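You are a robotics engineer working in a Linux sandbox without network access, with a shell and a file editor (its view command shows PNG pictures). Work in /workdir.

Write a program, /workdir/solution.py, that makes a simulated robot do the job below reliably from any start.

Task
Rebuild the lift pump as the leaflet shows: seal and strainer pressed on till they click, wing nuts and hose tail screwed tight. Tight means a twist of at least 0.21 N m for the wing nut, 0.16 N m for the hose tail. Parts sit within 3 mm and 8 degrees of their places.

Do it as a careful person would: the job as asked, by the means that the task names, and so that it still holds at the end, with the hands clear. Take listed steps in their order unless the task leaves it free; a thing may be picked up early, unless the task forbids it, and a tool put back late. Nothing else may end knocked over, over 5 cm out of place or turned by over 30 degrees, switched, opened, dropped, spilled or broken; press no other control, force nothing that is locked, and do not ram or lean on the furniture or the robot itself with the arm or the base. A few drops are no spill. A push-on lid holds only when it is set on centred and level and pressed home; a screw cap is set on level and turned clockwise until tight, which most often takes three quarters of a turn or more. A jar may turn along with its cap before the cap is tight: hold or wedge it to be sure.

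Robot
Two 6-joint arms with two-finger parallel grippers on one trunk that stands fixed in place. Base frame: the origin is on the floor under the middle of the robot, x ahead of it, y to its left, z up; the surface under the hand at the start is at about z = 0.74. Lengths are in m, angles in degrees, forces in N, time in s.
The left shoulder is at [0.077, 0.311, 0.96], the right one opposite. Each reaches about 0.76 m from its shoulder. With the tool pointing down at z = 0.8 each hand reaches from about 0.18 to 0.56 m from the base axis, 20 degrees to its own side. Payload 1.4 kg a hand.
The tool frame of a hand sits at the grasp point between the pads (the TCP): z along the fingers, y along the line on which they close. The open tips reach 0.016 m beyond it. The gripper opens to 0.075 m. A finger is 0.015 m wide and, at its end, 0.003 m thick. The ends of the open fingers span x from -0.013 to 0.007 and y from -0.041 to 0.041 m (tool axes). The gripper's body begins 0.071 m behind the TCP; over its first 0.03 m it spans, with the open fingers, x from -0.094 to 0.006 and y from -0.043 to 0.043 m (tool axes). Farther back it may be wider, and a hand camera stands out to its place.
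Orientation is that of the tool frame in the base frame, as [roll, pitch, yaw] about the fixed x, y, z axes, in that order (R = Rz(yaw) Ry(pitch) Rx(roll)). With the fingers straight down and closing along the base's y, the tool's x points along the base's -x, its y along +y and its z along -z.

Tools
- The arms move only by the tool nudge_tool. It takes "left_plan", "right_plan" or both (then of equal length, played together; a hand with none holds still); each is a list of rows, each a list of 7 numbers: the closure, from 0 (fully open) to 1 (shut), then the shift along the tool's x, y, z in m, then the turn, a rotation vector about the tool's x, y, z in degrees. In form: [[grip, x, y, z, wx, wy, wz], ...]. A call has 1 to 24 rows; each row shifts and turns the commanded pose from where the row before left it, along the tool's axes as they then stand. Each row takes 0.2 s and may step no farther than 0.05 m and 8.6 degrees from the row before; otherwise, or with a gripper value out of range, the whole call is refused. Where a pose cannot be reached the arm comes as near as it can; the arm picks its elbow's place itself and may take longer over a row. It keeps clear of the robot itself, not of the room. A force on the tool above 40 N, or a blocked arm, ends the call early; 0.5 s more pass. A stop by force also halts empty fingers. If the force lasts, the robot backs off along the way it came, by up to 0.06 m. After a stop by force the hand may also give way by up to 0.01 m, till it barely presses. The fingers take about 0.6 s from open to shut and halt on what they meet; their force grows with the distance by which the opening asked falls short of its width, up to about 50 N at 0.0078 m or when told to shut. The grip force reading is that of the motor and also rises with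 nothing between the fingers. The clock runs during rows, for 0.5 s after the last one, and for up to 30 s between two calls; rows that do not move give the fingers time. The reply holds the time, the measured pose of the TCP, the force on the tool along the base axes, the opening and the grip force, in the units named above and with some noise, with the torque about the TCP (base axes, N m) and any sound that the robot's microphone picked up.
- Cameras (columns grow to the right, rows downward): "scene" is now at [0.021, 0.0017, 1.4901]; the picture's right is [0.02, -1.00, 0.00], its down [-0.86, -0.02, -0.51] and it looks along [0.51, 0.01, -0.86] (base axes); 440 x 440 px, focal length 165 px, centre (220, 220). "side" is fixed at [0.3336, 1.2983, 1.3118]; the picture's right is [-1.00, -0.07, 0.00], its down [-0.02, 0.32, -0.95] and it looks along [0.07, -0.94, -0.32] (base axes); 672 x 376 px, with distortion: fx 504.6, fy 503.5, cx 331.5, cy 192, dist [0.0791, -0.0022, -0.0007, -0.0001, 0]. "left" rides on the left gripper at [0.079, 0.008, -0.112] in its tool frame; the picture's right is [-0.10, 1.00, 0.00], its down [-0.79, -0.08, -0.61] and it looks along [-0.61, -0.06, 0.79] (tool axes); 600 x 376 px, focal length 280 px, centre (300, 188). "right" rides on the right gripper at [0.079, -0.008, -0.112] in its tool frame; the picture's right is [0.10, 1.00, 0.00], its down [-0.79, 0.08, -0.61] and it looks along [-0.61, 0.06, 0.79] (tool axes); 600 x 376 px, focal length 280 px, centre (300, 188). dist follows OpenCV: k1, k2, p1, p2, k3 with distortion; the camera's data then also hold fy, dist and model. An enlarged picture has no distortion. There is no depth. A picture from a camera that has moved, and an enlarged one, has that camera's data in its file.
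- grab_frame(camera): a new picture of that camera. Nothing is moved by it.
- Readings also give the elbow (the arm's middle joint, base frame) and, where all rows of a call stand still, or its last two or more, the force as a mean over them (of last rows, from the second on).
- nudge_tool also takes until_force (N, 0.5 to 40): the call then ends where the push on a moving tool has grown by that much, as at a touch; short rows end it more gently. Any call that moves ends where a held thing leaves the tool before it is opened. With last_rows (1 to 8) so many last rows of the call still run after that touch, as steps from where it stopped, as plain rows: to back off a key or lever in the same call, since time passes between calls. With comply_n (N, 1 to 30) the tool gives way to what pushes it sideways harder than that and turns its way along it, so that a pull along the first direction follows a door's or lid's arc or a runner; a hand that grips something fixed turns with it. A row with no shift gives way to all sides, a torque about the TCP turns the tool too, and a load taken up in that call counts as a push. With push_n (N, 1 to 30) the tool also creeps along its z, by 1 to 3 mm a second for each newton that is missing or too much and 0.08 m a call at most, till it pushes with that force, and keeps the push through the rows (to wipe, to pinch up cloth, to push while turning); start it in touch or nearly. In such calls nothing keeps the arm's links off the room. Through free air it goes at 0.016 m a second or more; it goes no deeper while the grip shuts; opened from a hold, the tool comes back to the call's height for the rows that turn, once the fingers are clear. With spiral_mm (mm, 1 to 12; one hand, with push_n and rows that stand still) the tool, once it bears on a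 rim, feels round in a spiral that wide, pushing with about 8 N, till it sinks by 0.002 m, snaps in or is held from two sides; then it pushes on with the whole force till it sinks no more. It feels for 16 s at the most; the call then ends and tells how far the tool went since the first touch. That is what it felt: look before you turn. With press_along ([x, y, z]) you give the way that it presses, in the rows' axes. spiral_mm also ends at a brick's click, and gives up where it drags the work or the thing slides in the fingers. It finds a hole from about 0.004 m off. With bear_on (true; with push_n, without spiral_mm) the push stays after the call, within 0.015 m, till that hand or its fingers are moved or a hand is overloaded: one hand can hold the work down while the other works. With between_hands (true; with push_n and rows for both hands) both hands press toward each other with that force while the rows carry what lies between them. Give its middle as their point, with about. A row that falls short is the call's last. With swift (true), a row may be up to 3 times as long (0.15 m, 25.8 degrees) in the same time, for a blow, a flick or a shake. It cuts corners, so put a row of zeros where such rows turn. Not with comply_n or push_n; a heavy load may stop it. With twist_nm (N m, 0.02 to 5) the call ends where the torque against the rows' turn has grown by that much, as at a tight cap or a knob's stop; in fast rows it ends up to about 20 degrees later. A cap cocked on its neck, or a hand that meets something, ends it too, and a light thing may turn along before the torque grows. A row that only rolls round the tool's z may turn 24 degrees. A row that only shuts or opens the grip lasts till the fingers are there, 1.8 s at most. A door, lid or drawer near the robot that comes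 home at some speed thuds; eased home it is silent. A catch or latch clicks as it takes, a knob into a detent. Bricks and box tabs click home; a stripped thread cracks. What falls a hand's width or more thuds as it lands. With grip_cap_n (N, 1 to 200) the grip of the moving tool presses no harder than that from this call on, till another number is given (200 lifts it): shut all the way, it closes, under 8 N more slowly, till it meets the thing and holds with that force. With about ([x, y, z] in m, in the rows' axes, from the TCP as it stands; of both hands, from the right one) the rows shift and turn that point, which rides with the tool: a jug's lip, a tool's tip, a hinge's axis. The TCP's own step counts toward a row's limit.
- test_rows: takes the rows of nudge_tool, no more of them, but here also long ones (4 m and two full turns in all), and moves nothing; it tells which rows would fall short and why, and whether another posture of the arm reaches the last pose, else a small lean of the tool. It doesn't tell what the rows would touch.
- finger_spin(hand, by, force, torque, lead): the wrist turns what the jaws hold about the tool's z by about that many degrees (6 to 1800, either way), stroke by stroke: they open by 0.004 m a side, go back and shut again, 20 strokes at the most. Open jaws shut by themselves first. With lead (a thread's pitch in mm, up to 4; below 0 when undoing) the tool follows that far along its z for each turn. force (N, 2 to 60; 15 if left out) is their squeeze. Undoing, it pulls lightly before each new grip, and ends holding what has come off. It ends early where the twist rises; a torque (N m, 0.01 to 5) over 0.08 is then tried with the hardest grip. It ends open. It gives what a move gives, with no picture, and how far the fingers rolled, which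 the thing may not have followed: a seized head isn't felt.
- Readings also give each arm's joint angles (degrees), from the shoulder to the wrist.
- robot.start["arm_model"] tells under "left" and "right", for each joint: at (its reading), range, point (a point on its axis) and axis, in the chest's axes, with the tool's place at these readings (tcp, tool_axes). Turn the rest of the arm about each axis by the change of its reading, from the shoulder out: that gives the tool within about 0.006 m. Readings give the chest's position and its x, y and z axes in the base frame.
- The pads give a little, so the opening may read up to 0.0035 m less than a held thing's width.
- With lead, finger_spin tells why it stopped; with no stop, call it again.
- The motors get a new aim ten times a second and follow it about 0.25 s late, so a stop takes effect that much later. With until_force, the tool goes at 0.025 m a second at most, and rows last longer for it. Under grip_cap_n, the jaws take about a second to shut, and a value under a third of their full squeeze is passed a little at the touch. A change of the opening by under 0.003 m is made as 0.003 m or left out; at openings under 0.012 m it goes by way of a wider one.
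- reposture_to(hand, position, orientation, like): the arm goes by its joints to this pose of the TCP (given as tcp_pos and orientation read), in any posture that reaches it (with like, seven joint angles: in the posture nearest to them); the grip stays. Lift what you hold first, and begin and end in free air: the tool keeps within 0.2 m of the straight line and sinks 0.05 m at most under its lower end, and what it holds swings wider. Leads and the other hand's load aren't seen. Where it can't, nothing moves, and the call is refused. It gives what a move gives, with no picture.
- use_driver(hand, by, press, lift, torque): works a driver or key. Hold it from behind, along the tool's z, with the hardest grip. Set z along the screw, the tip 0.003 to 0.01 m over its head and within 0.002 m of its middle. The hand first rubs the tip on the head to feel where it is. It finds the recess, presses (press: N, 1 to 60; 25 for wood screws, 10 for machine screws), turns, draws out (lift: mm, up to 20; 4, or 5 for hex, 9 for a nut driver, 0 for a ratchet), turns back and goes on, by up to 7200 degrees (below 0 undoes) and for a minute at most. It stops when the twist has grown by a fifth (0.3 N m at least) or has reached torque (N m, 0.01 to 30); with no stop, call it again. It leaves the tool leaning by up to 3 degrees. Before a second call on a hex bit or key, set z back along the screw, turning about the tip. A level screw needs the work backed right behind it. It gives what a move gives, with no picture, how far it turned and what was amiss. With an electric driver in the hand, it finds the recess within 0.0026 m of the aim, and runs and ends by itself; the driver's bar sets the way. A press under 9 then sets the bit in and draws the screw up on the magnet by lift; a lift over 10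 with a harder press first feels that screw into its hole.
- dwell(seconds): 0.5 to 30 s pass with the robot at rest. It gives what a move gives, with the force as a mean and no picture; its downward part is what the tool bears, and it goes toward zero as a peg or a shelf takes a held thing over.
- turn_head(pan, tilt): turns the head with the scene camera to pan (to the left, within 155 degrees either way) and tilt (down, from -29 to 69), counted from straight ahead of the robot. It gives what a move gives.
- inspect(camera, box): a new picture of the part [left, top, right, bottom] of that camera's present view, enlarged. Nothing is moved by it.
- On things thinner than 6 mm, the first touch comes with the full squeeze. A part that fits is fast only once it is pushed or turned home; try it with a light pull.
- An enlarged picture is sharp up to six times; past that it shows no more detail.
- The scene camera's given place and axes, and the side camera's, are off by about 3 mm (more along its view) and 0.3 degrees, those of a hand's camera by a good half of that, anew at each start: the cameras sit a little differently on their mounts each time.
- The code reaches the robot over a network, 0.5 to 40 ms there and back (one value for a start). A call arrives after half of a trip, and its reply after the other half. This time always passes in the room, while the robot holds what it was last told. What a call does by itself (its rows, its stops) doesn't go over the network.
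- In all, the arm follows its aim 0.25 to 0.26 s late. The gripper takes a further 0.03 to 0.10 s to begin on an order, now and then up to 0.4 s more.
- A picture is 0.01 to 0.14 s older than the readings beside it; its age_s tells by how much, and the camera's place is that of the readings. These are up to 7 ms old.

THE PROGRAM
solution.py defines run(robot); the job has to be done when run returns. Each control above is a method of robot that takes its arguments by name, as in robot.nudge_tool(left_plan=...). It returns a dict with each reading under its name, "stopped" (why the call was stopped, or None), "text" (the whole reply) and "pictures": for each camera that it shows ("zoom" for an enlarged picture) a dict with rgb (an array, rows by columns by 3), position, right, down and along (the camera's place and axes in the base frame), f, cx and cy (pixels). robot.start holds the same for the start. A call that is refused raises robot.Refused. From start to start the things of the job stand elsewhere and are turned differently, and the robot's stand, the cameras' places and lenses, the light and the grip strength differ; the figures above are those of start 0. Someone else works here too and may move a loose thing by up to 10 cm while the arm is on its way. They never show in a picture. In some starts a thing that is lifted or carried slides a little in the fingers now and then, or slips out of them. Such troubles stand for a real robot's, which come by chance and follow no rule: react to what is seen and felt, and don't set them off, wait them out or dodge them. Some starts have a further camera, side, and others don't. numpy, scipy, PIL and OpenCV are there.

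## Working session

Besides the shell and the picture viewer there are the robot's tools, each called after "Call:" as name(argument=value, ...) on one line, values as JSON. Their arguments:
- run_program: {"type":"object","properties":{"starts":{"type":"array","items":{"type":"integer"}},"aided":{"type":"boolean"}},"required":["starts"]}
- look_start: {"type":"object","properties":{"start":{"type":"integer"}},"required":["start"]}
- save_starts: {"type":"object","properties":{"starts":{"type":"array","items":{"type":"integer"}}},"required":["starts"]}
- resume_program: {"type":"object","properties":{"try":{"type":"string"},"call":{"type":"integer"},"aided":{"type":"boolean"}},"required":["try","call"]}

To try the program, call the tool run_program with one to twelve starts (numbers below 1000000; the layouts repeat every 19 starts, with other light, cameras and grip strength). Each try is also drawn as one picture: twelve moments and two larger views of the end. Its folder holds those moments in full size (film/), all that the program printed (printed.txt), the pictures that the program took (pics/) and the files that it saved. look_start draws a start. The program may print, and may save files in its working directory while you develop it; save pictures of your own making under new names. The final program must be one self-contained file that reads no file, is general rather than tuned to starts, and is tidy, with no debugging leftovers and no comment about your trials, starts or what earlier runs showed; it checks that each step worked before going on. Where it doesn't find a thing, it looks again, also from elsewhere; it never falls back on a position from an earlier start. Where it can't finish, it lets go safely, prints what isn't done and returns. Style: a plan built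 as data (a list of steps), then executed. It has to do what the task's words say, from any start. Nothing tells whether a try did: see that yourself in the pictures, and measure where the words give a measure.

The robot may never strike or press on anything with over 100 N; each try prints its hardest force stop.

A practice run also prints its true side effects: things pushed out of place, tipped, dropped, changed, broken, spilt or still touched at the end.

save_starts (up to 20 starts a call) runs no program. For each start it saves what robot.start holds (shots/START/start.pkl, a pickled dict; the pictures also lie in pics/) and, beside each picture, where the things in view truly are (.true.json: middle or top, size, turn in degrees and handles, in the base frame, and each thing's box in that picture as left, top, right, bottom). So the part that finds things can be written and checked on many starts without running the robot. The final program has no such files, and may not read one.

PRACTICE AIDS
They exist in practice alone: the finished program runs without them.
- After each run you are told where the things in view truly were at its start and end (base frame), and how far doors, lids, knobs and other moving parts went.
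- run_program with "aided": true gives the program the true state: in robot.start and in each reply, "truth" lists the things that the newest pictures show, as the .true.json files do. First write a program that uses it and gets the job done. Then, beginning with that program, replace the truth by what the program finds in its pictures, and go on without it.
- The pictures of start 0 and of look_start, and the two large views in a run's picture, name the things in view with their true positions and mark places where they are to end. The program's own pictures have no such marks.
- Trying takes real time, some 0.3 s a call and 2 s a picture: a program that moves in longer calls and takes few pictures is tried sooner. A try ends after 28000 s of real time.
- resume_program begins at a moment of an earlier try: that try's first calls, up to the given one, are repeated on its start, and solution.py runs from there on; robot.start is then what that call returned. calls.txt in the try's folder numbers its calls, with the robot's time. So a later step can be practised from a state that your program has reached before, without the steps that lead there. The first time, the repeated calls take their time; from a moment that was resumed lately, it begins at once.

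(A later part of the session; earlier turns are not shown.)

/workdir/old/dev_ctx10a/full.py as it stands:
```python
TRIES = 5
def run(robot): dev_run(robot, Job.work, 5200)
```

```bash
cd /workdir && sed -n 318,356p dev/job.py && cat dev/models.py dev/arm.py
```

```text
        self.bench.loose.remove(thing)
        self.rise(arm)
        if not self.sight_held(arm, 2) or T is None:
            return False
        self.bench.mishaps.pop()
        return True

    def set_down(self, arm):
        """Put what the arm holds on a free spot."""
        held, T = arm.held, set_down_pose(self.bench, arm, functools.partial(choose, *self.errand(), tries=200))
        self.travel(arm, shifted(T, 25 * EZ))
        self.sight_kit(arm, wide=True)
        arm.glide(T, step=6)
        arm.lower(2)
        arm.relax()
        self.bench.loose.insert(0, Thing(held.part, held.part.settled(T @ held.T)))
        self.rise(arm, min(held.grasp.width + 16, FULL_OPENING))

    def fitting_pose(self, arm, step, like=None):
        """The tool pose at which the held part is on its place, to be let go: one near like, or the best; or None."""
        held, seat = arm.held, self.seat(step, step.release)
        spins = np.array([spin(a) for a in range(0, 360, 2)]) if step.twist or held.part.period == 15 else held.part.spins
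        T = seat @ spins @ inv(held.T)
        if like is not None:
            return T[turn_between(T, like).argmin()]
        opening = release_opening(held.grasp)
        if step.twist:
            low, high = free_turn(self.bench, arm, seat, inv(held.T), opening)
            return seat @ spin(high - 5) @ inv(held.T) if high - low > 50 else None
        for k in cheapest(self.bench.effort(arm, T)):
            if self.bench.clearance(arm, hand_balls(opening), T[k]) > -1:
                return T[k]

    def feel_in(self, arm, T):
        """Lower the tool past T, stirring it if it is held up on a rim; whether it got there."""
        arm.lower(arm.tool()[2, 3] - T[2, 3] + 3.5)
        for radius in (4, 6, 8):
            over = arm.tool()[2, 3] - T[2, 3]
            if over < 0:


# ---------------------------------------------------------------- the kit and the hand

TABLE_TOP, BOARD_TOP = 740.0, 754.0
STUDS = (-90, 30, 150)
STUD_CIRCLE, STUD_TOP = 44.0, 85.7
OUTLET = (0.0, 62.0)

BOARD = Shape(
    box((-125, 125), (-290, 290), (TABLE_TOP - BOARD_TOP, 0)),
    *[tube(0, 2.3, -1, 5.4, (-75, y)) for y in (-110, -172, -234)],
    tube(7.2, 11.3, -1, 8.7, (-75, 245)), tube(0, 9.3, -1, 3.5, (50, 255)), tube(0, 19.8, -1, 3.5, (50, -150)))

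PUMP = Shape(
    box((-46.2, 46.2), (-54.7, 54.7), (0, 6.8)),
    *[box(xs, (-64.4, 64.4), (0, 6.3)) for xs in ((-54.4, -46.3), (46.3, 54.4))],
    *[box((-54.4, 54.4), ys, (0, 6.3)) for ys in ((-64.4, -56.4), (56.4, 64.4))],
    Lathe([(0, 6), (36, 6), (36, 48.2), (33.9, 50.3), (0, 50.3)]),
    Lathe([(0, 49), (28.9, 49), (28.9, 66), (22, 66), (22, 56.4), (0, 56.4)]),
    Lathe([(0, 55), (3.95, 55), (3.95, 79), (0, 79)], rings=()),
    tube(0, 13, 50.4, 73.8, OUTLET), tube(8.25, 9.9, 73, 84.1, OUTLET), box((-7.9, 7.9), (25, 52), (50.4, 64)),
    *[solid for a in STUDS for solid in (
        tube(0, 7.9, 50.4, 66, polar(STUD_CIRCLE, a)), box((25, STUD_CIRCLE), (-6.9, 6.9), (50.4, 66), a),
        Lathe([(0, 65), (2.9, 65), (2.9, STUD_TOP - 0.9), (2, STUD_TOP), (0, STUD_TOP)], polar(STUD_CIRCLE, a), (3,)))])

KIT = Shape(*PUMP.solids, *BOARD.solids)
POSTS = Shape(tube(0, 9, -1, 7, (-75, 115)), tube(0, 14, -1, 7, (-75, 180)),
              box((3, 67), (155, 161), (-1, 8)), box((3, 67), (189, 195), (-1, 8)))
STAND = Shape(box((-120, 164), (-455, 455), (800, 860)))
LEAFLET = Shape(Convex([(x, y, z) for x, z in ((0, 0), (193, 0), (96.5, 265)) for y in (-210, 210)]))


def ears(width, height):
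    return [solid for a in STUDS for solid in (tube(3.6, 8, 0, height, polar(STUD_CIRCLE, a)),
                                               box((26, 39), (-width / 2, width / 2), (0, height), a))]


def vanes():
    solids = []
    for turn in range(0, 360, 60):
        line = [polar(r, a + turn) for r, a in ((7, 38), (13.5, 43.8), (19.7, 56.4))]
        for p, q in zip(line, line[1:]):
            side = np.cross(unit(q - p), EZ) * 0.76
            solids.append(Convex([end + s * side + z * EZ for end in (p, q) for s in (-1, 1) for z in (1, 9.3)]))
    return solids


PAD_SPOTS = [(-3.5, 10), (-2, 7), (1, 7), (-4.5, 5.5), (-1, 5), (1, 5), (0, 3.5), (0, 2.5), (3, 5), (3, 3), (-3, 3.5)]


class Part:
    """A kind of loose part, upright on its origin.

    colour: its tint, how far that varies, and the range of its lightness.
    period: the turn about z after which it is the same (15 stands for round).
    pinches: the ways to hold it, as (a frame between the pads with y across them, width, the way from there to a contact).
    rests: the ways in which it can lie, as (tilt about x, roll about z, the lean from which it falls back).
    """

    def __init__(self, name, solids, colour, period, pinches, rests):
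        self.name, self.shape, self.period, self.pinches, self.rests = name, Shape(*solids), period, pinches, rests
        self.tint, self.tint_spread, self.shades = np.array(colour)
        self.points = np.vstack([solid.edges(1e4 * EX, 2.0)[0] for solid in solids])
        self.middle = np.array([0, 0, self.points[:, 2].max() / 2])
        self.radius = norm(self.points - self.middle).max()
        self.spins = np.array([spin(a) for a in range(0, 360, period)])
        self.ups = np.array([self.spins[:, :3, :3] @ (rot(EX * tilt) @ rot(EZ * roll))[2] for tilt, roll, _ in rests])
        tilts = range(-30, 61, 10) if len(rests) == 1 else range(-170, 181, 10)
        self.grasps = [Grasp(self, at @ tool_pose((0, 0, 0), 0, tilt), width, contact, *spot)
                       for at, width, contact in pinches for tilt in tilts for spot in PAD_SPOTS]

    def standing(self, R):
        """Its pose when turned by R, with its lowest point at z = 0 and its middle over the origin."""
        x, y, _ = R @ self.middle
        return pose((-x, -y, -(self.points @ R[2]).min()), R)

    def leans(self, up):
        """The angles between these directions of its own and the upward one of each of its rests."""
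        return np.degrees(np.arccos(np.clip(np.einsum('...i,rsi->...rs', up, self.ups).max(-1), -1, 1)))

    def settled(self, T):
        """Where it ends when let go at T, in touch with level ground."""
        ups = self.ups.reshape(-1, 3) @ T[:3, :3].T
        R = rot_onto(ups[ups[:, 2].argmax()], EZ) @ T[:3, :3]
        return shifted(self.standing(R), [*apply(T, self.middle)[:2], apply(T, self.points)[:, 2].min()])

    def upset(self, up):
        """What it costs to let it go with these directions of its own upward: least if it ends safely upright."""
        tilts, _, safe = np.array(self.rests).T
        return (tilts / 5 + 4 * (self.leans(up) / safe) ** 2).min(-1)

    def pinched(self, T, opening):
        """The pose nearest to T, in the tool's frame, in which one of its pinches fills the opening; or None."""
        frames = [T @ turn @ at for at, width, _ in self.pinches if -4 < opening - width < 1 for turn in self.spins]
        if frames:
            frame = max(frames, key=lambda frame: abs(frame[1, 1]))
            turn = rotvec(rot_onto(frame[:3, 1] * np.sign(frame[1, 1]), EY))
            return shifted(turned(T, frame[:3, 3], turn), -frame[1, 3] * EY)


class Grasp:
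    """The tool's pose in a part's frame when the pinch lies on the pads at x, so deep behind their tips.

    margin: how far both contacts are from the pads' edges.
    """

    def __init__(self, part, pinch, width, contact, x, depth):
        self.part, self.width = part, width
        self.T, self.spot = pinch @ pose((-x, 0, depth - 16)), np.array([x, 0, 16 - depth])
        dx, _, dz = contact @ pinch[:3, :3]
        self.margin = min(depth - abs(dz), 6.5 - x - abs(dx), 0.75 * (x + 7 + 0.8 * depth - abs(dx - 0.8 * dz)))

    def fits(self):
        balls = hand_balls(self.width + 2)
        return (self.part.shape.distance(apply(self.T, balls[:, :3])) - balls[:, 3]).min() > 0.5


def across(width, height, yaws=(0,), at=(0, 0), contact=0 * EX):
    return [(pose((at[0], at[1], height)) @ spin(yaw), width, contact) for yaw in yaws]


WING = [(5.2, 2.7), (12.6, 6.4), (14.4, 12.6), (13.4, 18.9), (8.7, 19), (4.8, 8)]
BARBS = [(7, 13), (7, 18.5), (8, 18.5), (7, 24.2), (8, 24.2), (7, 29.8), (8, 29.8), (7, 35.5)]
BLACK, GREY = ((-0.14, 0.3), (0.055, 0.06), (-4, -0.7)), ((-0.14, 0.3), (0.055, 0.06), (-1.3, 4))
RED, GREEN = ((0.63, 0.06), (0.12, 0.08), (-4, 4)), ((-0.76, -0.22), (0.14, 0.1), (-4, 4))
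YELLOW, BRASS = ((0.02, -0.75), (0.07, 0.25), (-4, 4)), ((0.15, -0.7), (0.1, 0.22), (-4, 4))

SEAL = Part('seal', [Lathe([(4.25, 0), (10, 0), (10, 2.65), (10, 4.74), (10, 7.5), (5, 7.5), (4.25, 6.75)])],
            BLACK, 15, across(20, 5.5), [(0, 0, 40), (90, 0, 8)])
IMPELLER = Part('impeller', [tube(4.22, 20, 0, 2.25), tube(4.22, 8, 1, 15), box((-4, 4), (-4.9, -2.87), (1, 14.999)), *vanes()],
                GREY, 360, across(16, 13.5, range(0, 360, 15)), [(0, 0, 20)])
GASKET = Part('gasket', [tube(22, 29, 0, 3.5), *ears(10, 3.5)],
              RED, 120, across(16, 3, (-110, -90, -70, 70, 90, 110), (0, -STUD_CIRCLE)), [(0, 0, 15)])
COVER = Part('cover', [Lathe([(9.9, 0), (29, 0), (29, 6.5), (26.8, 6.5), (26.8, 9.6), (13.9, 9.6), (13.9, 23.5), (9.9, 23.5)]),
                       *ears(12, 6.5)],
             GREY, 120, across(27.8, 18, range(0, 120, 15)), [(0, 0, 15)])
NUT = Part('wing nut', [tube(3.3, 7, 0, 8.5), *[Convex([(s * x, y, z) for x, z in WING for y in (-2.2, 2.2)]) for s in (-1, 1)]],
           GREY, 180, across(14, 6) + across(28.8, 12.6, [90]) + across(28.8, 12.6, [73, 107], contact=12 * EX),
           [(0, 0, 20), (90, 0, 10), (90, -17, 10), (90, 17, 10), (117, 0, 10), (180, 0, 8)])
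STRAINER = Part('strainer', [Lathe([(0, 12.5), (14.4, 12.5), (14.4, 1), (15.2, 0), (17, 0), (17, 19.5), (14.5, 22), (0, 22)])],
                YELLOW, 15, across(34, 11), [(0, 0, 30), (90, 0, 12), (180, 0, 30)])
POPPET = Part('poppet', [Lathe([(0, 0), (6, 0), (7, 1), (7, 14.7), (4, 17.8), (4, 37), (3, 38), (0, 38)])],
              GREEN, 15, across(8, 31), [(0, 0, 6), (90, 0, 25)])
TAIL = Part('hose tail', [Lathe([(4.7, 10), (10.5, 10), (10.5, 0), (14.7, 0), (14.7, 8), (14.7, 13), *BARBS, (4.7, 35.5)],
                                rings=(0, 2, 3, 4, 5, 13, 14))],
            BRASS, 15, across(29.4, 8) + across(16, 27), [(0, 0, 25), (107, 0, 20), (180, 0, 10)])
PARTS = (COVER, GASKET, IMPELLER, STRAINER, TAIL, POPPET, SEAL, NUT)
LOOKALIKES = {STRAINER: TAIL, TAIL: STRAINER}

FINGER = [(16, -8, 2.7), (-13, -32, 7.4), (-48, -94, 22), (-62, -94, 26)]


def hand_shape(opening):
    """What the hand hides from its own camera."""
    solids = [box((-94, 8), (-70, 70), (-110, -60), drawn=False)]
    for side in (-1, 1):
        cuts = [[(x, side * (opening / 2 + y), z) for x in (back, 6.5) for y in (-0.3, thick + 0.5)] for z, back, thick in FINGER]
        solids += [Convex(a + b, drawn=False) for a, b in zip(cuts, cuts[1:])]
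    return Shape(*solids)


def open_fingers():
    """The edges that the hand's camera sees of the wide open fingers."""
    outer = [(6.4, 39.7, 13.7), (6.4, 44.5, -12.8), (6.4, 59.3, -48)]
    inner = [(6.4, 37, 13.7), (-6.5, 37, 13.7), (-40.5, 38.4, -27)]
    return Shape(*[Wire(np.array(outer[::-1] + inner) * (1, side, 1)) for side in (-1, 1)])


HAND_CORNERS = np.array([(5.5, 0, 16), (-8, 0, 16), (-32, 0, -13), (-94, 0, -48), (98, 0, -114), (92, 0, -108)])


@functools.lru_cache(None)
def hand_balls(opening):
    """Balls (x, y, z, radius) in the tool frame that stand for the hand when clearances are reckoned."""
    zs, backs, thicks = np.array(FINGER[::-1]).T
    balls = [(86, y, -120, 12) for y in (-8, 8)] + [(x, 0, -116, 10) for x in (10, 35, 60)]
    balls += [(x, y, -82, 20) for x in (-80, -45, -10) for y in (-45, -15, 15, 45)]
    balls += [(-50, 0, -120, 36), (-44, 0, -185, 70)]
    for z in (16, 14.5, 12, 8, 4, 0, -5, -11, -18, -26, -35, -45, -58):
        back, thick, step = np.interp(z, zs, backs), np.interp(z, zs, thicks), 3 + (16 - z) / 7
        for x in np.linspace(back, 6.5 - (z == 16), int((6.5 - back) / step) + 2):
            balls += [(x, side * (opening / 2 + y), z, (step - 3) / 3) for side in (-1, 1) for y in (0, thick)]
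    return np.array(balls)


# ---------------------------------------------------------------- one arm, calibrated by its own camera

FULL_OPENING, HARD = 75.0, 200.0
FRICTION = np.array([0.15, 0.33, 0.25, 0.2, 0.22, 0.22])
STIFFNESS = np.array([70, 70, 70, 14, 10, 10.0])
ELBOW_KNEES = np.array([66, 56, 46])
# What parts the true pose from the reading: joint offsets, sag under weight, backlash, the stand, the
# camera's mount, a rest that holds only near the present posture, and a drift as the elbow stretches.
ERROR_MEAN = np.r_[[0] * 6, 0, 0.02, 0, 0.3, 0.6, 0, -0.15, -0.04, -0.01, -0.03, -0.06, -0.06, [0] * 27]
ERROR_SPREAD = np.r_[1, 1, 1, 3.5, 2, 2, 0, 0.06, 0.1, 0.3, 0.6, 0.8, [0.04] * 6, 14, 7, 5, 0.7, 1, 0.7,
                     [1.6] * 3, [0.2] * 3, [0.45] * 3, [0.08] * 3, [0.25, 0.15, 0.06] * 3]
MOUNT, REST = slice(24, 30), slice(30, 36)


class Trouble(Exception):
    """A step that went otherwise than planned."""


class Stopped(Trouble):
    """A move that ended early."""


class Arm:
    """Poses given to it and told by it are the true ones of the fingers, in the bench's frame."""

    def __init__(self, robot, hand):
        self.robot, self.hand = robot, hand
        self.chain = Chain(robot.start, hand)
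        self.view = robot.start['pictures'][hand]
        self.lens = inv(read_pose(robot.start, hand)) @ camera_pose(self.view)
        self.error, self.cov = ERROR_MEAN.copy(), np.diag(ERROR_SPREAD ** 2)
        self.q = self.aim = self.chain.inverse(read_pose(robot.start, hand))
        self.way, self.trim = np.zeros(6), np.zeros(6)
        self.closure, self.cap, self.adrift = 0.0, HARD, False
        self.wood, self.held, self.heard = None, None, ''
        self.note(robot.start)

    def tool(self, q=None, error=None):
        q, error = self.q if q is None else q, self.error if error is None else error
        offset, sag, slack, stand, _, rest = error[:36].reshape(6, 6)
        T = self.chain.forward(q + offset + sag * self.chain.load(q + offset) + slack * self.way)
        T = moved(self.chain.base, stand) @ inv(self.chain.base) @ T @ moved(np.eye(4), rest)
        return shifted(T, np.maximum(ELBOW_KNEES - q[2], 0) @ error[36:].reshape(3, 3))

    def mount(self, error=None):
        return moved(np.eye(4), (self.error if error is None else error)[MOUNT]) @ self.lens

    def camera(self, error=None):
        return self.tool(None, error) @ self.mount(error)

    def rough_joints(self, T, rounds=1):
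        """Joint readings for one tool pose or an array of them, but for sag and backlash."""
        offset, _, _, stand, _, rest = self.error[:36].reshape(6, 6)
        level = self.chain.base @ inv(moved(self.chain.base, stand))
        T, drift = T @ inv(moved(np.eye(4), rest)), np.zeros(np.shape(T))
        for _ in range(rounds + 1):
            q = self.chain.inverse(level @ (T - drift)) - offset
            drift[..., :3, 3] = np.maximum(ELBOW_KNEES - q[..., 2:3], 0) @ self.error[36:].reshape(3, 3)
            if not drift.any():
                break
        return q

    def joints(self, T, way=None):
        offset, sag, slack = self.error[:18].reshape(3, 6)
        q = self.rough_joints(T, 6)
        if np.isnan(q).any():
            raise Trouble('a pose is out of reach')
        return q - sag * self.chain.load(q + offset) - slack * (self.way if way is None else way)

    def note(self, reply):
        """Take in the readings of a reply."""
        q = self.chain.inverse(read_pose(reply, self.hand))
        if np.isnan(q).any():
            q = np.array(reply[self.hand + '_joint angles'])[JOINTS]
        decay = np.ones(len(self.error))
        decay[REST] = np.exp(-norm(q - self.q) / 25)
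        self.error = self.error * decay
        self.cov = self.cov * np.outer(decay, decay) + np.diag((1 - decay ** 2) * ERROR_SPREAD ** 2)
        self.q, self.opening = q, reply[self.hand + '_opening'] * 1000
        self.twist = reply[self.hand + '_wrist_torque'][2]
        self.heard += str(reply.get('heard') or '')
        return reply

    def rows(self, path, pace):
        """Rows that lead the motors' aim through path: joint angles, or a number for a new opening."""
        rows, limit = [], np.array([49.5, 8.55]) * pace
        for goal in path:
            if np.isscalar(goal):
                self.closure, goal = float(np.clip(1 - goal / FULL_OPENING, 0, 1)), self.aim
            for count in range(1, 200):
                poses = [self.chain.forward(q) for q in np.linspace(self.aim, goal, count + 1)]
                steps = np.array([gap(np.eye(4), inv(a) @ b) for a, b in zip(poses, poses[1:])]).round(5)
                if (norm(steps.reshape(-1, 2, 3)) < limit).all() and np.abs(goal - self.aim).max() < 14 * pace * count:
                    break
            rows += [[self.closure, *(step[:3] / 1000).tolist(), *step[3:].tolist()] for step in steps]
            self.way, self.aim = np.clip(self.way + (goal - self.aim) / FRICTION, -1, 1), goal
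        return rows

    def run(self, path, pace=1.0, squeeze=None, **options):
        """Aim the motors along path at a pace of up to 3; squeeze sets the grip's limit in N."""
        rows = self.rows(path, pace)
        if pace > 1:
            options['swift'] = True
        if squeeze not in (None, self.cap):
            options['grip_cap_n'] = self.cap = squeeze
        for first in range(0, len(rows), 24):
            reply = self.note(self.robot.nudge_tool(**{self.hand + '_plan': rows[first:first + 24]}, **options))
            if reply['stopped'] or 'short' in reply['text']:
                miss = norm(gap(self.tool(), self.tool(self.aim)).reshape(2, 3)).max()
                self.aim, self.adrift = self.q, True
                if reply['stopped'] or miss > 6:
                    raise Stopped(reply['stopped'] or 'the arm fell short')
                return

    def regain(self):
        """In free air: make the motors' aim known again after a call that ended early."""
        if self.adrift:
            T, self.adrift = self.chain.forward(self.aim), False
            self.note(self.robot.reposture_to(
                hand=self.hand, position=(T[:3, 3] / 1000).tolist(),
                orientation=Rotation.from_matrix(T[:3, :3]).as_euler('xyz', degrees=True).tolist()))

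    def ahead(self, path):
        """The aims that bring the joints through path, ahead of it by what friction takes."""
        way, q, aims = self.way, self.q, []
        for goal in path:
            if not np.isscalar(goal):
                way, q = np.clip(way + (goal - q) / FRICTION, -1, 1), goal
                goal = goal + FRICTION * way
            aims.append(goal)
        return aims

    def follow(self, path, pace=1.0):
        """Bring the joints through path and come to rest gently."""
        last = path[-1] - [self.q, *path][-2]
        size = np.abs(last).max()
        brakes = [path[-1] - last * short / size for short in (1.3, 0.4) if size > 1.5 * short]
        self.run(self.ahead([*path[:-1], *brakes, path[-1]]), pace)

    def glide(self, T, step=25.0):
        """Go to T in a straight line."""
        start = self.tool()
        d = gap(start, T)
        count = int(max(norm(d[:3]) / step, norm(d[3:]) / 8)) + 1
        self.follow([self.joints(moved(start, d * i / count)) for i in range(1, count + 1)])

    def settle(self, T, within=0.7, tries=5):
        """Come down on T, each joint from one side, again and again till the tool is within so many mm."""
        drop = self.joints(T) - self.joints(shifted(T, 8 * EZ))
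        way = np.where(np.abs(drop) > 0.1, np.sign(drop), 1)
        run_up = way * np.maximum(np.abs(drop), (0.6, 0.9, 0.9, 0.9, 0.9, 0.9))
        self.trim = np.clip(self.trim, -0.3, 0.4)
        for failures in range(tries):
            goal = self.joints(T, way)
            aim = goal + (FRICTION + self.trim) * way
            self.run([aim - run_up * share - 2 * FRICTION * way * (share == 1) for share in (1, 1, 0.6, 0.3, 0)])
            miss = norm(gap(self.tool(), T)[:3] * (1, 1, 0.5))
            self.trim = np.clip(self.trim + (0.4 if miss < 1.5 else 0.7) * (goal - self.q) * way, -1.2, 1.2)
            if miss < within + 0.1 * failures:
                break

    def lead(self, force):
        """How far the aim must lead the joints for the tool to exert a force."""
        here = self.chain.forward(self.q)
        J = np.array([gap(here, self.chain.forward(self.q + d))[:3] / 0.01 for d in 0.01 * np.eye(6)])
        return np.degrees(J @ np.degrees(force) / 1000 / STIFFNESS)

    def wringing(self):
        """The clockwise torque about the vertical that the hand surely exerts: by its last joint's lag and by the reading."""
        lag = np.radians((self.aim - self.q)[5] - 1) * STIFFNESS[5]
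        return min(lag / -self.tool()[2, 2], self.twist + 0.08)

    def lower(self, depth):
        """Move the motors' aim straight down, gently."""
        T = self.tool()
        lag, count = self.aim - self.joints(T), int(abs(depth) / 3) + 2
        self.run([lag + self.joints(shifted(T, -depth * EZ * i / count)) for i in range(1, count + 1)])

    def relax(self):
        """Stop pushing and twisting."""
        self.run([self.q], 0.5)

    def grip(self, opening, squeeze=HARD):
        self.run([opening], squeeze=squeeze)

    def let_go(self, opening):
        self.relax()
        self.grip(opening)
        self.regain()

    def look(self, point=None, radius=0.0):
        """A picture by the hand's camera, enlarged to a ball round point if one is given."""
        here = Picture(self.view, self.camera())
        half = 0 if point is None else np.clip(radius * here.f / max(here.local(point)[2], 60), 31, 188)
        if point is None or half == 188:
            shot = self.robot.grab_frame(camera=self.hand)['pictures'][self.hand]
        else:
            half = half * here.size / here.size[1]
            middle = np.clip(here.project(point), half, here.size - half)
            box = np.round(np.r_[middle - half, middle + half]).astype(int).tolist()
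            shot = self.robot.inspect(camera=self.hand, box=box)['pictures']['zoom']
        q = self.chain.inverse(camera_pose(shot) @ inv(self.lens))
        self.q = self.q if np.isnan(q).any() else q
        return Picture(shot, self.camera(), self.wood)

    def learn(self, pictures, shape, T, place, others=(), least=0.4):
        """Correct the arm's errors by pictures of a shape known to be at T; place(error) is the camera's pose."""
        at = place(self.error)
        pictures = [picture.but(at=at) for picture in pictures]

        def seeming(error):
            return gap(T, at @ inv(place(error)) @ T)

        H = np.array([seeming(self.error + d) / 0.01 for d in 0.01 * np.eye(len(self.error))]).T
        widest = min(pictures, key=lambda picture: picture.f)
        surprise = np.zeros(len(self.error))
        surprise[REST] = 5, 5, 5, 0.5, 0.5, 0.5
        for cov, needed in ((self.cov, least), (self.cov + np.diag(surprise ** 2), least + 0.1)):
            S = H @ cov @ H.T + spread(0.02, 0.005)
            doubt = np.sqrt(np.trace(S[:3, :3])) * widest.f / norm(T[:3, 3] - at[:3, 3])
            guess = T
            if doubt > 3:
                rolls = (0,) if doubt < 20 else (-6, -4, -2, 0, 2, 4, 6)
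                guesses = [moved(T, np.r_[0, 0, 0, at[:3, 2] * a]) for a in rolls]
                found = search(widest.shrunk(3), shape, guesses, min(doubt, 27), others)
                guess = fit([widest], shape, found[0][1], T, S, others, (8, 5, 3)).T if found else T
            result = fit(pictures, shape, guess, T, S, others, (8, 5, 3, 3))
            d, weight = gap(T, result.T), np.linalg.inv(S)
            if result.share > needed and d @ weight @ d < 50:
                gain = cov @ H.T @ weight
                for _ in range(3):
                    self.error = self.error + gain @ (d - seeming(self.error))
                self.cov = cov - gain @ (S - np.linalg.inv(result.info + weight)) @ gain.T
                return True
        return False
```

```bash
cd /workdir && cat dev/find.py dev/kin.py
```

```text
# ---------------------------------------------------------------- finding things

def overview(robot):
    """The scene camera's view of the table, put together from enlarged pieces."""
    wide = robot.grab_frame(camera='scene')['pictures']['scene']
    at, size, side, zoom = camera_pose(wide), np.array(wide['rgb'].shape[1::-1]), 88, 5
    corners = Picture(wide, at).project(grid((190, 800), (-480, 480), [TABLE_TOP]).reshape(-1, 3))
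    low, high = np.clip([corners.min(0), corners.max(0)], 0, size).astype(int)
    count = np.minimum(np.ceil((high - low) / side).astype(int), size // side)
    left, top = np.minimum(low, size - side * count).tolist()

    def piece(u, v):
        rgb = robot.inspect(camera='scene', box=[u, v, u + side, v + side])['pictures']['zoom']['rgb']
        exposure = wide['rgb'][v:v + side, u:u + side].mean((0, 1)) / (rgb.mean((0, 1)) + 0.01)
        return cv2.resize(rgb, (zoom * side, zoom * side)) * exposure

    rgb = np.vstack([np.hstack([piece(left + side * i, top + side * j) for i in range(count[0])]) for j in range(count[1])])
    return Picture(dict(rgb=rgb, f=zoom * wide['f'], cx=zoom * (wide['cx'] - left), cy=zoom * (wide['cy'] - top)), at)


def find_board(picture, others):
    """The kit's pose in the overview."""
    guesses = [pose((x, 0, BOARD_TOP)) @ spin(a) for x in (340, 440, 540) for a in (-12, -6, 0, 6, 12)]
    fits = []
    for _, T, guess in search(picture.shrunk(4), KIT, guesses, 36)[:3]:
        T = pose(picture.on_level(picture.project(T[:3, 3]), BOARD_TOP), guess[:3, :3])
        fits.append(fit([picture], KIT, T, T, spread((20, 20, 5), (0.5, 0.5, 5)), others, (24, 16, 10, 6, 4, 3)))
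    best = max(fits, key=lambda result: result.share, default=None)
    if best is None or best.share < 0.4:
        raise Trouble('the kit is not to be seen')
    return best.T


def find_leaflet(picture, board):
    """The pose of the leaflet, which stands behind the kit; or None."""
    guesses = [pose((board[0, 3] + 175, y, TABLE_TOP)) @ spin(a) for y in (-90, 0, 90) for a in range(-15, 16, 3)]
    fits, others = [], [(KIT, board)]
    for _, T, guess in search(picture.shrunk(4), LEAFLET, guesses, 18, others)[:8]:
        T = pose(picture.on_level(picture.project(T[:3, 3]), TABLE_TOP), guess[:3, :3])
        fits.append(fit([picture], LEAFLET, T, T, spread((20, 20, 0.5), (0.2, 0.2, 5)), others, (24, 16, 10, 6, 4)))
    fits = [result for result in fits if result.share > 0.45 and BOARD.distance((inv(board) @ result.T)[None, :3, 3]) > 18]
    return max(fits, key=lambda result: result.share).T if fits else None


def wood_colour(picture, board, others=()):
    X = apply(board, grid(range(-115, 116, 10), range(-280, 281, 10), [0]).reshape(-1, 3))
    X = X[picture.contains(X) & ~picture.hidden(X, [(PUMP, board), *others])]
    return np.median(picture.sample(picture.project(X)[None])[0], 0)


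def likeness(bench, picture, part, others):
    """How much each pixel has the part's colour and not the ground's; nothing where other things are known to be."""
    tint, shade = picture.tint(picture.smooth), np.log((picture.smooth[..., 1] + 4) / (picture.wood[1] + 4))
    ground = 3.3
    for end in (np.array([0.27, -0.22]), bench.table_tint):
        along = np.clip(tint @ end / (end @ end), 0, 1.1)
        ground = np.minimum(ground, norm(tint - along[..., None] * end) / 0.045)
    like = 0.5 + 0.5 * np.tanh((ground ** 2 - norm((tint - part.tint) / part.tint_spread) ** 2) / 4)
    like *= np.clip(0.5 + 4 * np.minimum(shade - part.shades[0], part.shades[1] - shade), 0, 1)
    v, u = np.nonzero(like > 0.05)
    X = picture.on_level(np.c_[u, v], TABLE_TOP)
    known = np.zeros(like.shape, np.uint8)
    known[v, u] = ~bench.on_table(X - 10 * EX) | picture.hidden(X, others) | (bench.from_clutter(X) < 3)
    return np.where(cv2.dilate(known, np.ones((3, 3))), 0, like).astype(np.float32)


def touch_down(bench, part, T, eye):
    """T slid along the line of sight till the part just touches what it lies on."""
    slides = np.arange(-12, 12.1, 0.75)[:, None] * unit(apply(T, part.middle) - eye)
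    P = apply(T, part.points[::2]) + slides[:, None]
    gaps = bench.gaps(P.reshape(-1, 3)).reshape(len(slides), -1).min(1)
    return shifted(T, slides[(np.abs(gaps) + 0.1 * norm(slides)).argmin()])


def ways_to_lie(bench, picture, part, pixel):
    """Poses that a part may have whose middle shows at the pixel."""
    def lying(R, level):
        T = shifted(part.standing(R), level * EZ)
        middle = apply(T, part.middle)
        return shifted(T, picture.on_level(pixel, middle[2]) - middle)

    rests = [(rot(EZ * yaw) @ rot(EX * tilt) @ rot(EZ * roll), roll)
             for tilt, roll, _ in part.rests for yaw in range(0, 360 if tilt % 180 else part.period, 15)]
    middle = picture.on_level(pixel, TABLE_TOP + 15)
    disc = np.array([polar(r, a) for r in np.arange(part.radius + 3, 0, -3) for a in range(0, 360, 10)])
    heights = bench.ground(middle + disc)
    poses = [lying(R, level) for level in np.unique(heights) for R, _ in rests]
    if np.ptp(heights) > 5:
        edge = np.cross(unit((heights > heights.min()) @ disc + 1e-6 * EX), EZ)
        poses += [lying(rot(edge * lean) @ R, heights.min())
                  for lean in range(15, int(1500 / part.radius), 15) for R, roll in rests if not roll]
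    return poses


def read_marks(picture, part, T):
    """Of the poses that show the same outline as T, the one that the impeller's flat or the strainer's slots bear out."""
    def brightness(at, P):
        return np.log(picture.sample(picture.project(apply(at, P))[None])[0].sum(1) + 12)

    if part is IMPELLER:
        flat = grid((-1, 0, 1), [-3.5], [15]).reshape(-1, 3)
        return max((T @ spin(a) for a in range(0, 360, 60)), key=lambda at: brightness(at, flat).sum())
    if part is STRAINER and abs(T[2, 2]) > 0.7:
        flip = turned(np.eye(4), part.middle, 180 * EX)
        T = T if T[2, 2] > 0 else T @ flip
        ring = np.abs(np.fft.rfft(brightness(T, [polar(10, a, 22) for a in range(0, 360, 5)])))
        return T if ring[12] > 3 * np.median(ring[8:17]) + 0.3 else T @ flip
    return T


class Sighting:
    """A pose of a part, with how well its edges (share) and its colour (overlap) bear it out."""

    def __init__(self, T, share=0.0, overlap=0.0, score=-1.0):
        self.T, self.share, self.overlap, self.score = T, share, overlap, score
        self.merit = share + overlap
        self.sure = share > 0.2 and share + self.merit > 0.87


def identify(bench, picture, part, guesses, reach, others, leaning=False):
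    """The best Sighting of a part within reach (mm) of the guessed poses; leaning lets it lean on flat ground too."""
    best, middle = Sighting(guesses[0]), apply(guesses[0], part.middle)
    if not picture.contains(middle):
        return best
    picture, scale = picture.cut(middle, 1.3 * part.radius + reach), picture.scale(middle)
    small = picture.shrunk(int(np.clip(round(part.radius * scale / 16), 1, 6)))
    like = likeness(bench, small, part, others)
    paint, others = (1.35 * like - 0.35) / 300, [*others, (BOARD, bench.board)]
    reaches = [int(np.clip(r * scale, 3, 14)) for r in (2.5, 1.8, 1.2, 0.7, 0.5)]

    def covered(T):
        uv, inside = small.silhouette(part, T)
        return uv[inside]

    def oddness(T):
        """What speaks against a pose: that the part leans, hovers or is sunk into the kit."""
        ground = bench.gaps(apply(T, part.points[::3])).min()
        return min(0.15, part.leans(T[2, :3]).min() / 120) + np.clip(0.06 * (abs(ground) - 2.5), 0, 0.2)

    found, eye = [], picture.at[:3, 3]
    for score, T, guess in search(small, part.shape, guesses, reach * small.scale(middle), others, paint, covered)[:60]:
        ray, start = apply(T, part.middle) - eye, apply(guess, part.middle) - eye
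        level = ray * (1, 1, 100)
        T = shifted(guess, ray * (level @ start) / (level @ ray) - start)
        found.append((oddness(T) - score, T))
    for _, T in sorted(found, key=lambda match: match[0])[:8]:
        lean = 1 if abs(T[2, 2]) > 0.99 else 4
        if leaning or not bench.is_flat(apply(T, part.middle), part.radius + 3):
            T = fit([picture], part.shape, T, T, spread((10, 10, 4), (15, 15, 30)), others, reaches[:4]).T
            T, lean = touch_down(bench, part, T, eye), 5
        doubt = spread((10, 10, 0.8), (lean, lean, 30)) + spread(0, (0, 0, 8), T[:3, :3])
        result = fit([picture], part.shape, T, T, doubt, others, reaches)
        uv, inside = small.silhouette(part, result.T)
        values = ndimage.map_coordinates(like, uv[:, ::-1].T, order=1)
        inside &= ~small.hidden(small.on_level(uv, apply(result.T, part.middle)[2]), others)
        inside &= bench.from_clutter(small.on_level(uv, TABLE_TOP)) > 3
        overlap = values[inside].sum() / (inside.sum() + values[~inside].sum() + 5)
        score = (1.35 * values[inside] - 0.35).sum() / 300 + result.share * result.count / (result.count + 20) - oddness(result.T)
        if score > best.score:
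            best = Sighting(result.T, result.share, overlap, score)
    return best


def blobs(bench, picture, part, others):
    """Pixels at which much of a part's colour is gathered, the strongest first."""
    scale = picture.scale(picture.on_level(picture.size / 2, BOARD_TOP))
    small = picture.shrunk(max(1, int(scale * 2.5)))
    radius = part.radius * scale * small.f / picture.f
    mass = cv2.GaussianBlur(likeness(bench, small, part, others), (0, 0), 0.55 * radius, borderType=cv2.BORDER_CONSTANT)
    v, u = np.nonzero((mass == ndimage.maximum_filter(mass, int(1.5 * radius))) & (mass > 0.06))
    return (np.c_[u, v][np.argsort(-mass[v, u])] - small.c) * picture.f / small.f + picture.c


def spot(bench, picture, part, others, pixels):
    """Sightings of a kind of part, lying in any way, at the pixels; the surest first."""
    def seen_as(kind, pixel):
        return identify(bench, picture, kind, ways_to_lie(bench, picture, kind, pixel), 0.5 * kind.radius, others)

    found = []
    for pixel in pixels:
        sighting = seen_as(part, pixel)
        if sighting.merit > 0.4 and (part not in LOOKALIKES or seen_as(LOOKALIKES[part], pixel).merit < sighting.merit + 0.05):
            found.append(sighting)
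    return sorted(found, key=lambda sighting: -sighting.merit)


def trace(picture, part, guesses, reach, doubt, others):
    """The best Fit of a part's edges alone, within reach (mm) of the guessed poses."""
    middle = apply(guesses[0], part.middle)
    small = picture.shrunk(int(np.clip(picture.scale(middle) / 2.5, 1, 4)))
    found = search(small, part.shape, guesses, reach * small.scale(middle), others)[:3]
    fits = [fit([picture], part.shape, T, guess, doubt, others) for _, T, guess in found]
    return max(fits, key=lambda result: result.share * result.count / (result.count + 20), default=Fit(guesses[0]))


# ---------------------------------------------------------------- arm kinematics

JOINTS = [0, 1, 3, 4, 5, 6]


def camera_pose(shot):
    axes = np.stack([shot['right'], shot['down'], shot['along']], 1)
    return pose(np.array(shot['position']) * 1000, Rotation.from_matrix(axes).as_matrix())


def read_pose(reply, hand):
    R = Rotation.from_euler('xyz', reply[hand + '_orientation'], degrees=True).as_matrix()
    return pose(np.array(reply[hand + '_tcp_pos']) * 1000, R)


def tool_pose(p, yaw, tilt):
    """Fingers down, leaning by tilt toward the bearing yaw, the camera behind them."""
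    return pose(p, rot(EZ * yaw) @ rot(-EY * tilt) @ np.diag([-1.0, 1.0, -1.0]))


class Chain:
    """Kinematics of an arm: a turret, three joints in its plane (as complex numbers), wrist yaw and roll."""

    def __init__(self, start, hand):
        model = start['arm_model'][hand]
        home = np.array(model['at'])[JOINTS]
        points, axes = np.array(model['point'])[JOINTS] * 1000, np.array(model['axis'])[JOINTS]
        self.low, self.high = np.array(model['range'])[JOINTS].T
        self.base = pose(np.array(start['chest position']) * 1000, np.array(start['chest axes']).T) @ pose(points[0])
        wrist = points[5] + axes[5] * ((points[4] - points[5]) @ axes[5])
        x, _, z = apply(spin(-home[0] * axes[0, 2]), np.array([*points[1:4], wrist]) - points[0]).T
        self.shoulder = x[0] + 1j * z[0]
        self.bones = np.diff(x + 1j * z) * np.exp(1j * np.radians(np.cumsum(home[1:4])))
        self.wrist = np.array(model['tool_axes']) @ (wrist - np.array(model['tcp']) * 1000)

    def knuckles(self, q):
        bones = self.bones * np.exp(-1j * np.radians(np.cumsum(q[1:4])))
        return self.shoulder + np.r_[0, np.cumsum(bones)]

    def forward(self, q):
        wrist = self.knuckles(q)[3]
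        R = rot(EY * sum(q[1:4])) @ rot(EX * (q[4] - 90)) @ rot(EZ * q[5])
        return self.base @ spin(q[0]) @ pose((wrist.real, 0, wrist.imag), R) @ pose(-self.wrist)

    def inverse(self, T):
        """Joint angles for one pose or an array of poses; NaN where out of reach."""
        T = inv(self.base) @ T @ pose(self.wrist)
        turret = np.arctan2(T[..., 1, 3], T[..., 0, 3])
        c, s = np.cos(turret)[..., None], np.sin(turret)[..., None]
        X, Y, Z = c * T[..., 0, :] + s * T[..., 1, :], c * T[..., 1, :] - s * T[..., 0, :], T[..., 2, :]
        pitch = np.arctan2(X[..., 2], Z[..., 2]) % (2 * np.pi)
        span = X[..., 3] + 1j * Z[..., 3] - self.shoulder - self.bones[2] * np.exp(-1j * pitch)
        a, b = self.bones[:2]
        with np.errstate(invalid='ignore'):
            upper = np.angle(span) + np.arccos((abs(span) ** 2 + abs(a) ** 2 - abs(b) ** 2) / (2 * abs(span) * abs(a)))
            fore = np.angle(span - abs(a) * np.exp(1j * upper))
            first, second = np.angle(a) - upper, np.angle(b) - fore
            return np.degrees(np.stack([turret, first, second - first, pitch - second,
                                        np.arccos(Y[..., 2]), np.arctan2(Y[..., 0], Y[..., 1])], -1))

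    def leeway(self, q):
        """Degrees to the nearest joint limit, the stretched elbow included."""
        stretched = np.degrees(np.angle(self.bones[1] / self.bones[0]))
        room = np.minimum(q - self.low, self.high - q).min(-1)
        return np.nan_to_num(np.minimum(room, (q[..., 2] - stretched - 15) / 2), nan=-99)

    def load(self, q):
        """Rough torques of gravity about the joints, in N m."""
        T = inv(self.base @ spin(q[0])) @ self.forward(q)
        r = self.knuckles(q).real
        hand = apply(T, (-35, 0, -100))
        masses, reach = np.array([1.5, 1.0, 0.85, 0.75]), np.r_[(r[:-1] + r[1:]) / 2, hand[0]]
        torque = 0.75 * np.cross(hand - (r[3], 0, hand[2]), -EZ)
        return 0.00981 * np.r_[0, [masses[i:] @ (reach[i:] - r[i]) for i in range(3)],
                               torque @ rot(EY * sum(q[1:4]))[:, 0], torque @ T[:3, 2]]
```

```bash
cd /workdir && sed -n 284,322p dev/job.py; cat lg.sh; cat dev/full.py; grep "STEP\|!!" runs/036_start47/log.txt | cut -c1-220
```

```text
            self.travel(move.arm, shifted(move.start, HOVER * EZ))
            if self.bench.unseen(thing.crown, move.arm.camera()[:3, 3]).mean() > 0.5:
                self.sight_kit(move.arm, wide=True)
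            elif not (self.sight(move.arm, thing, 8) or self.sight(move.arm, thing, 20, anyhow=True)):
                self.bench.mishaps.append(move.start)
                raise Trouble('the %s is not where it was' % thing.part.name)
            old, move = move, next_move(*self.errand(), thing, near=move.start)
            if move and move.arm is old.arm and norm(gap(old.start, move.start)) < 20:
                if abs(move.opening - old.opening) > 2:
                    move.arm.grip(move.opening)
                return move
        raise Trouble('the place of the %s stays in doubt' % thing.part.name)

    def take(self, thing, move):
        """Grip the thing from the hover above it and lift it; whether it is seen to sit well in the hand.

        One that is only to be set down better is taken gently, with the fingertips on the ground if that is near.
        """
        arm, grasp, planned = move.arm, move.grasp, thing.middle
        self.bench.mishaps.append(move.start)
        start = shifted(move.start, (0 if move.direct else 3) * EZ)
        arm.glide(shifted(start, 22 * EZ))
        arm.glide(start, step=8)
        self.sight(arm, thing, 4)
        start = shifted(start, np.clip(thing.middle - planned, -4, 4))
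        if norm(gap(arm.tool(), start)[:3]) > 1.5:
            arm.glide(start)
        if not move.direct:
            arm.lower(arm.tool()[2, 3] - start[2, 3] + 5)
        arm.grip(0, HARD if move.direct else 18)
        if arm.opening < 3:
            raise Trouble('the fingers missed the %s' % thing.part.name)
        T = inv(grasp.T) if -6 < arm.opening - grasp.width < 4 else thing.part.pinched(inv(grasp.T), arm.opening)
        arm.held = Thing(thing.part, inv(grasp.T) if T is None else T, grasp)
        self.bench.loose.remove(thing)
        self.rise(arm)
        if not self.sight_held(arm, 2) or T is None:
            return False
        self.bench.mishaps.pop()
#!/bin/bash
# lg.sh run_dir from_call to_call [grep -v pattern]
awk -v a=$2 -v b=$3 '{n=substr($0,2,4)+0; if (n>=a && n<=b) print}' $1/log.txt | grep -v "${4:-travel\|learn.*True}" | sed -E 's/^\[ *([0-9]+) +[0-9.]+ +[0-9]+\]/\1/; s/\[\(\[.*\)\]//; s/  +/ /g; s/wing nut/nut/g; s/array//g; s/ o([0-9]+)_[a-z]*/ o\1/' | cut -c1-${W:-200}
TRIES = 5
def run(robot): dev_run(robot, Job.work, 9000)
[  41   63.4  202]  STEP 0 seal again 0
[  88  113.2  268]  STEP 1 impeller again 0
[ 122  150.2  336]  STEP 2 gasket again 0
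[ 150  177.2  380]  STEP 3 cover again 0
[ 179  211.0  436]  STEP 4 wing nut again 0
[ 336  464.4 1280]       !! run Stopped stopped in row 6 (right hand): the torque grew by the amount asked; the commanded pose is now the measured one 
[ 364  486.2 1355]  STEP 5 wing nut again 0
[ 418  559.8 1478]       !! run Stopped the arm fell short 
[ 423  567.6 1484]  STEP 5 wing nut again 1
[ 534  758.5 1921]       !! run Stopped stopped in row 3 (left hand): the torque grew by the amount asked; the commanded pose is now the measured one 
[ 553  773.0 1960]  STEP 6 wing nut again 0
[ 631  877.8 2123]  !! carry_out Trouble the wing nut is not home 
[ 634  885.2 2128]  STEP 6 wing nut again 1
[ 697  998.2 2248]   !! locate Trouble no wing nut is to be found 
[ 700 1002.2 2251]  STEP 6 wing nut again 2
[ 759 1116.3 2363]   !! locate Trouble no wing nut is to be found 
[ 762 1120.6 2366]  STEP 6 wing nut again 3
[ 824 1236.9 2489]   !! locate Trouble no wing nut is to be found 
[ 827 1240.9 2491]  STEP 6 wing nut again 4
[ 889 1353.4 2610]   !! locate Trouble no wing nut is to be found 
```

```bash
cd /workdir && W=220 ./lg.sh runs/036_start47 553 640; tail -30 runs/036_start47/calls.txt | head -3; ls runs/036_start47 | grep -v "^o\|^ck" | head
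```

```text
553 on seat nut True 0.46 [ 0.28 0.67 1.92 0.03 0.11 68.54] .3] yaw -22 tilt 30 side 0 [] o106
553 STEP 6 nut again 0
553 LOCATE nut
558 sight True nut mid [ 347.8 -202.2 746.3] tilt 95 yaw 10 moved [0.04 0.41 0.09 3.5 4.88 0.6 ] ['0.45/0.72/0.70', '0.46/0.74/0.70'] [] o107
558 choose ('right', 'p [ 341.7 -201.3 759. ] yaw -24 tilt 0 side 0', 'w 27/43', ([-3. , 0. , 12.5]), 'detour', 'rough', 'c34 2.6s')
561 sight True nut mid [ 348.5 -203.1 746.6] tilt 93 yaw 9 moved [ 0.82 -0.84 -0.03 -1.68 -3.72 -0.98] ['0.35/0.65/0.58'] o108
561 choose ('right', 'p [ 343.2 -202.5 758.9] yaw -24 tilt 10 side 0', 'w 27/43', ([ 0. , 0. , 12.5]), 'detour', 'rough', 'c34 2.1s')
561 TAKE nut mid [ 348.5 -203.1 746.6] tilt 93 yaw 9
564 sight True nut mid [ 349.3 -202.9 745.9] tilt 91 yaw 9 moved [ 0.79 0.16 -0.9 -1.44 0.15 -0.07] ['0.47/0.37/0.51'] o109
566 grip right 0.0 -> 25.7
568 held True nut 0.42 [-1.22 0.3 -0.57 1.34 -0.65 0.2 ] open 25.7 world nut mid [ 351.3 -201.8 783.7] tilt 91 yaw 9 [] o110
568 SET DOWN
576 set down nut mid [400. -50. 761.] tilt 90 yaw 46
576 LOCATE nut
581 sight True nut mid [396.8 -52. 761. ] tilt 91 yaw 44 moved [-2.97 -1.83 0.19 10.36 -8.97 -1.84] ['0.51/0.77/0.77', '0.51/0.75/0.76'] [] o111
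581 choose ('right', 'p [399.2 -53.5 772.4] yaw -46 tilt -21 side -3', 'w 29/45', ([-4.5, 0. , 10.5]), 'detour', '', 'c27 0.5s')
584 sight True nut mid [396.6 -53.5 761.1] tilt 91 yaw 45 moved [-0.4 -1.56 0.07 4.09 -4.13 1.05] ['0.32/0.70/0.58'] o112
584 choose ('right', 'p [399.5 -57.1 772.3] yaw -45 tilt -31 side 2', 'w 29/45', ([-4.5, 0. , 10.5]), 'detour', '', 'c27 0.3s')
584 TAKE nut mid [396.6 -53.5 761.1] tilt 91 yaw 45
587 sight True nut mid [396.6 -52.9 760.1] tilt 92 yaw 45 moved [-0.03 0.41 -0.74 2.41 -0.54 0.86] ['0.41/0.74/0.66'] o113
589 grip right 0.0 -> 28.9
591 held True nut 0.52 [-0.86 0.28 1.88 5.24 1.11 4.53] open 28.9 world nut mid [397.9 -53.1 796.5] tilt 93 yaw -137 [] o114
591 SET DOWN
599 set down nut mid [400. 0. 763.5] tilt 0 yaw -37
599 LOCATE nut
604 sight True nut mid [395.3 -2.6 763.5] tilt 0 yaw 149 moved [ -4.74 -2.61 -0.02 -0.06 -0.21 -174.26] ['0.32/0.36/0.34', '0.32/0.37/0.35'] [] o115
604 choose ('left', 'p [392.9 -1.1 770.7] yaw -31 tilt 20 side -0', 'w 14/30', ([ 1, 0, 11]), 'direct', '', 'c2 0.3s')
608 sight True nut mid [394.5 -3.7 763. ] tilt 0 yaw 150 moved [-0.84 -1.09 -0.49 -0. 0.38 0.74] ['0.31/0.50/0.40'] o116
608 choose ('left', 'p [392.1 -2.2 770.2] yaw -30 tilt 20 side -0', 'w 14/30', ([ 1, 0, 11]), 'direct', '', 'c2 0.3s')
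608 TAKE nut mid [394.5 -3.7 763. ] tilt 0 yaw 150
611 sight True nut mid [396.5 -5.9 760.6] tilt 0 yaw 148 moved [ 2.03 -2.24 -2.42 -0.08 -0.12 -1.46] ['0.35/0.48/0.39'] o117
613 grip left 0.0 -> 12.9
615 held True nut 0.40 [ 3.01 -0.24 0.73 0.31 0.02 1.64] open 12.9 world nut mid [393.6 -7.5 797.2] tilt 0 yaw -32 [] o118
615 PUT ON
618 held True nut 0.32 [-0.27 -0.25 0.33 0.55 -1.46 -0.43] open 12.9 world nut mid [457.1 37.5 870.2] tilt 2 yaw 65 o119
621 held True nut 0.31 [-0.05 0.07 0.1 -0.15 0. -0.62] open 12.9 world nut mid [457.1 40.4 856.9] tilt 0 yaw 66 o120
622 try [ 0.21 0.3 -0.17 0.02 0.04 0. ] trim [ 0.12 -0.3 -0.3 -0.3 -0.12 -0.28]
623 try [ 0.32 0.64 -0.73 0.38 0.38 0.18] trim [ 0.1 -0.19 -0.35 -0.27 -0.14 -0.26]
624 try [ 0.25 0.41 0.29 -0.23 0.34 0.46] trim [ 0.13 0.01 -0.6 -0.39 -0.02 -0.17]
625 try [ 0.31 0.18 0.4 -0.32 0.27 0.27] trim [ 0.11 0.06 -0.15 -0.1 0.08 0.12]
625 settle [-0.3 -0.41 -0.31 0.06 0.15 -0.11] tries 4
626 feel_in True [-0.62 -1.07 -0.95] calls 1 F [0.3, -0.7, 2.6]
627 started p [456.6 39.8 856.2] yaw 67 tilt 19 side 0 -> p [457.4 35.3 856.5] yaw -148 tilt 19 side 2 z 83.8
631 on seat nut False 0.14 [ 0.54 -0.97 -7.39 5.98 -2.06 89.16] 7] yaw -149 tilt 18 side 3 [] o121
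631 !! carry_out Trouble the nut is not home 
631 RECOVER
634 STEP 6 nut again 1
638 on seat nut False 0.14 [ 0.04 0.04 2.43 0.7 1.91 139.98] 2] yaw -33 tilt 21 side -0 [] o122
638 LOCATE nut
863 1311.8 s nudge_tool
864 1311.8 s inspect
865 1314.3 s nudge_tool
calls.txt
film
film.png
log.txt
pics
printed.txt
solution.py
```

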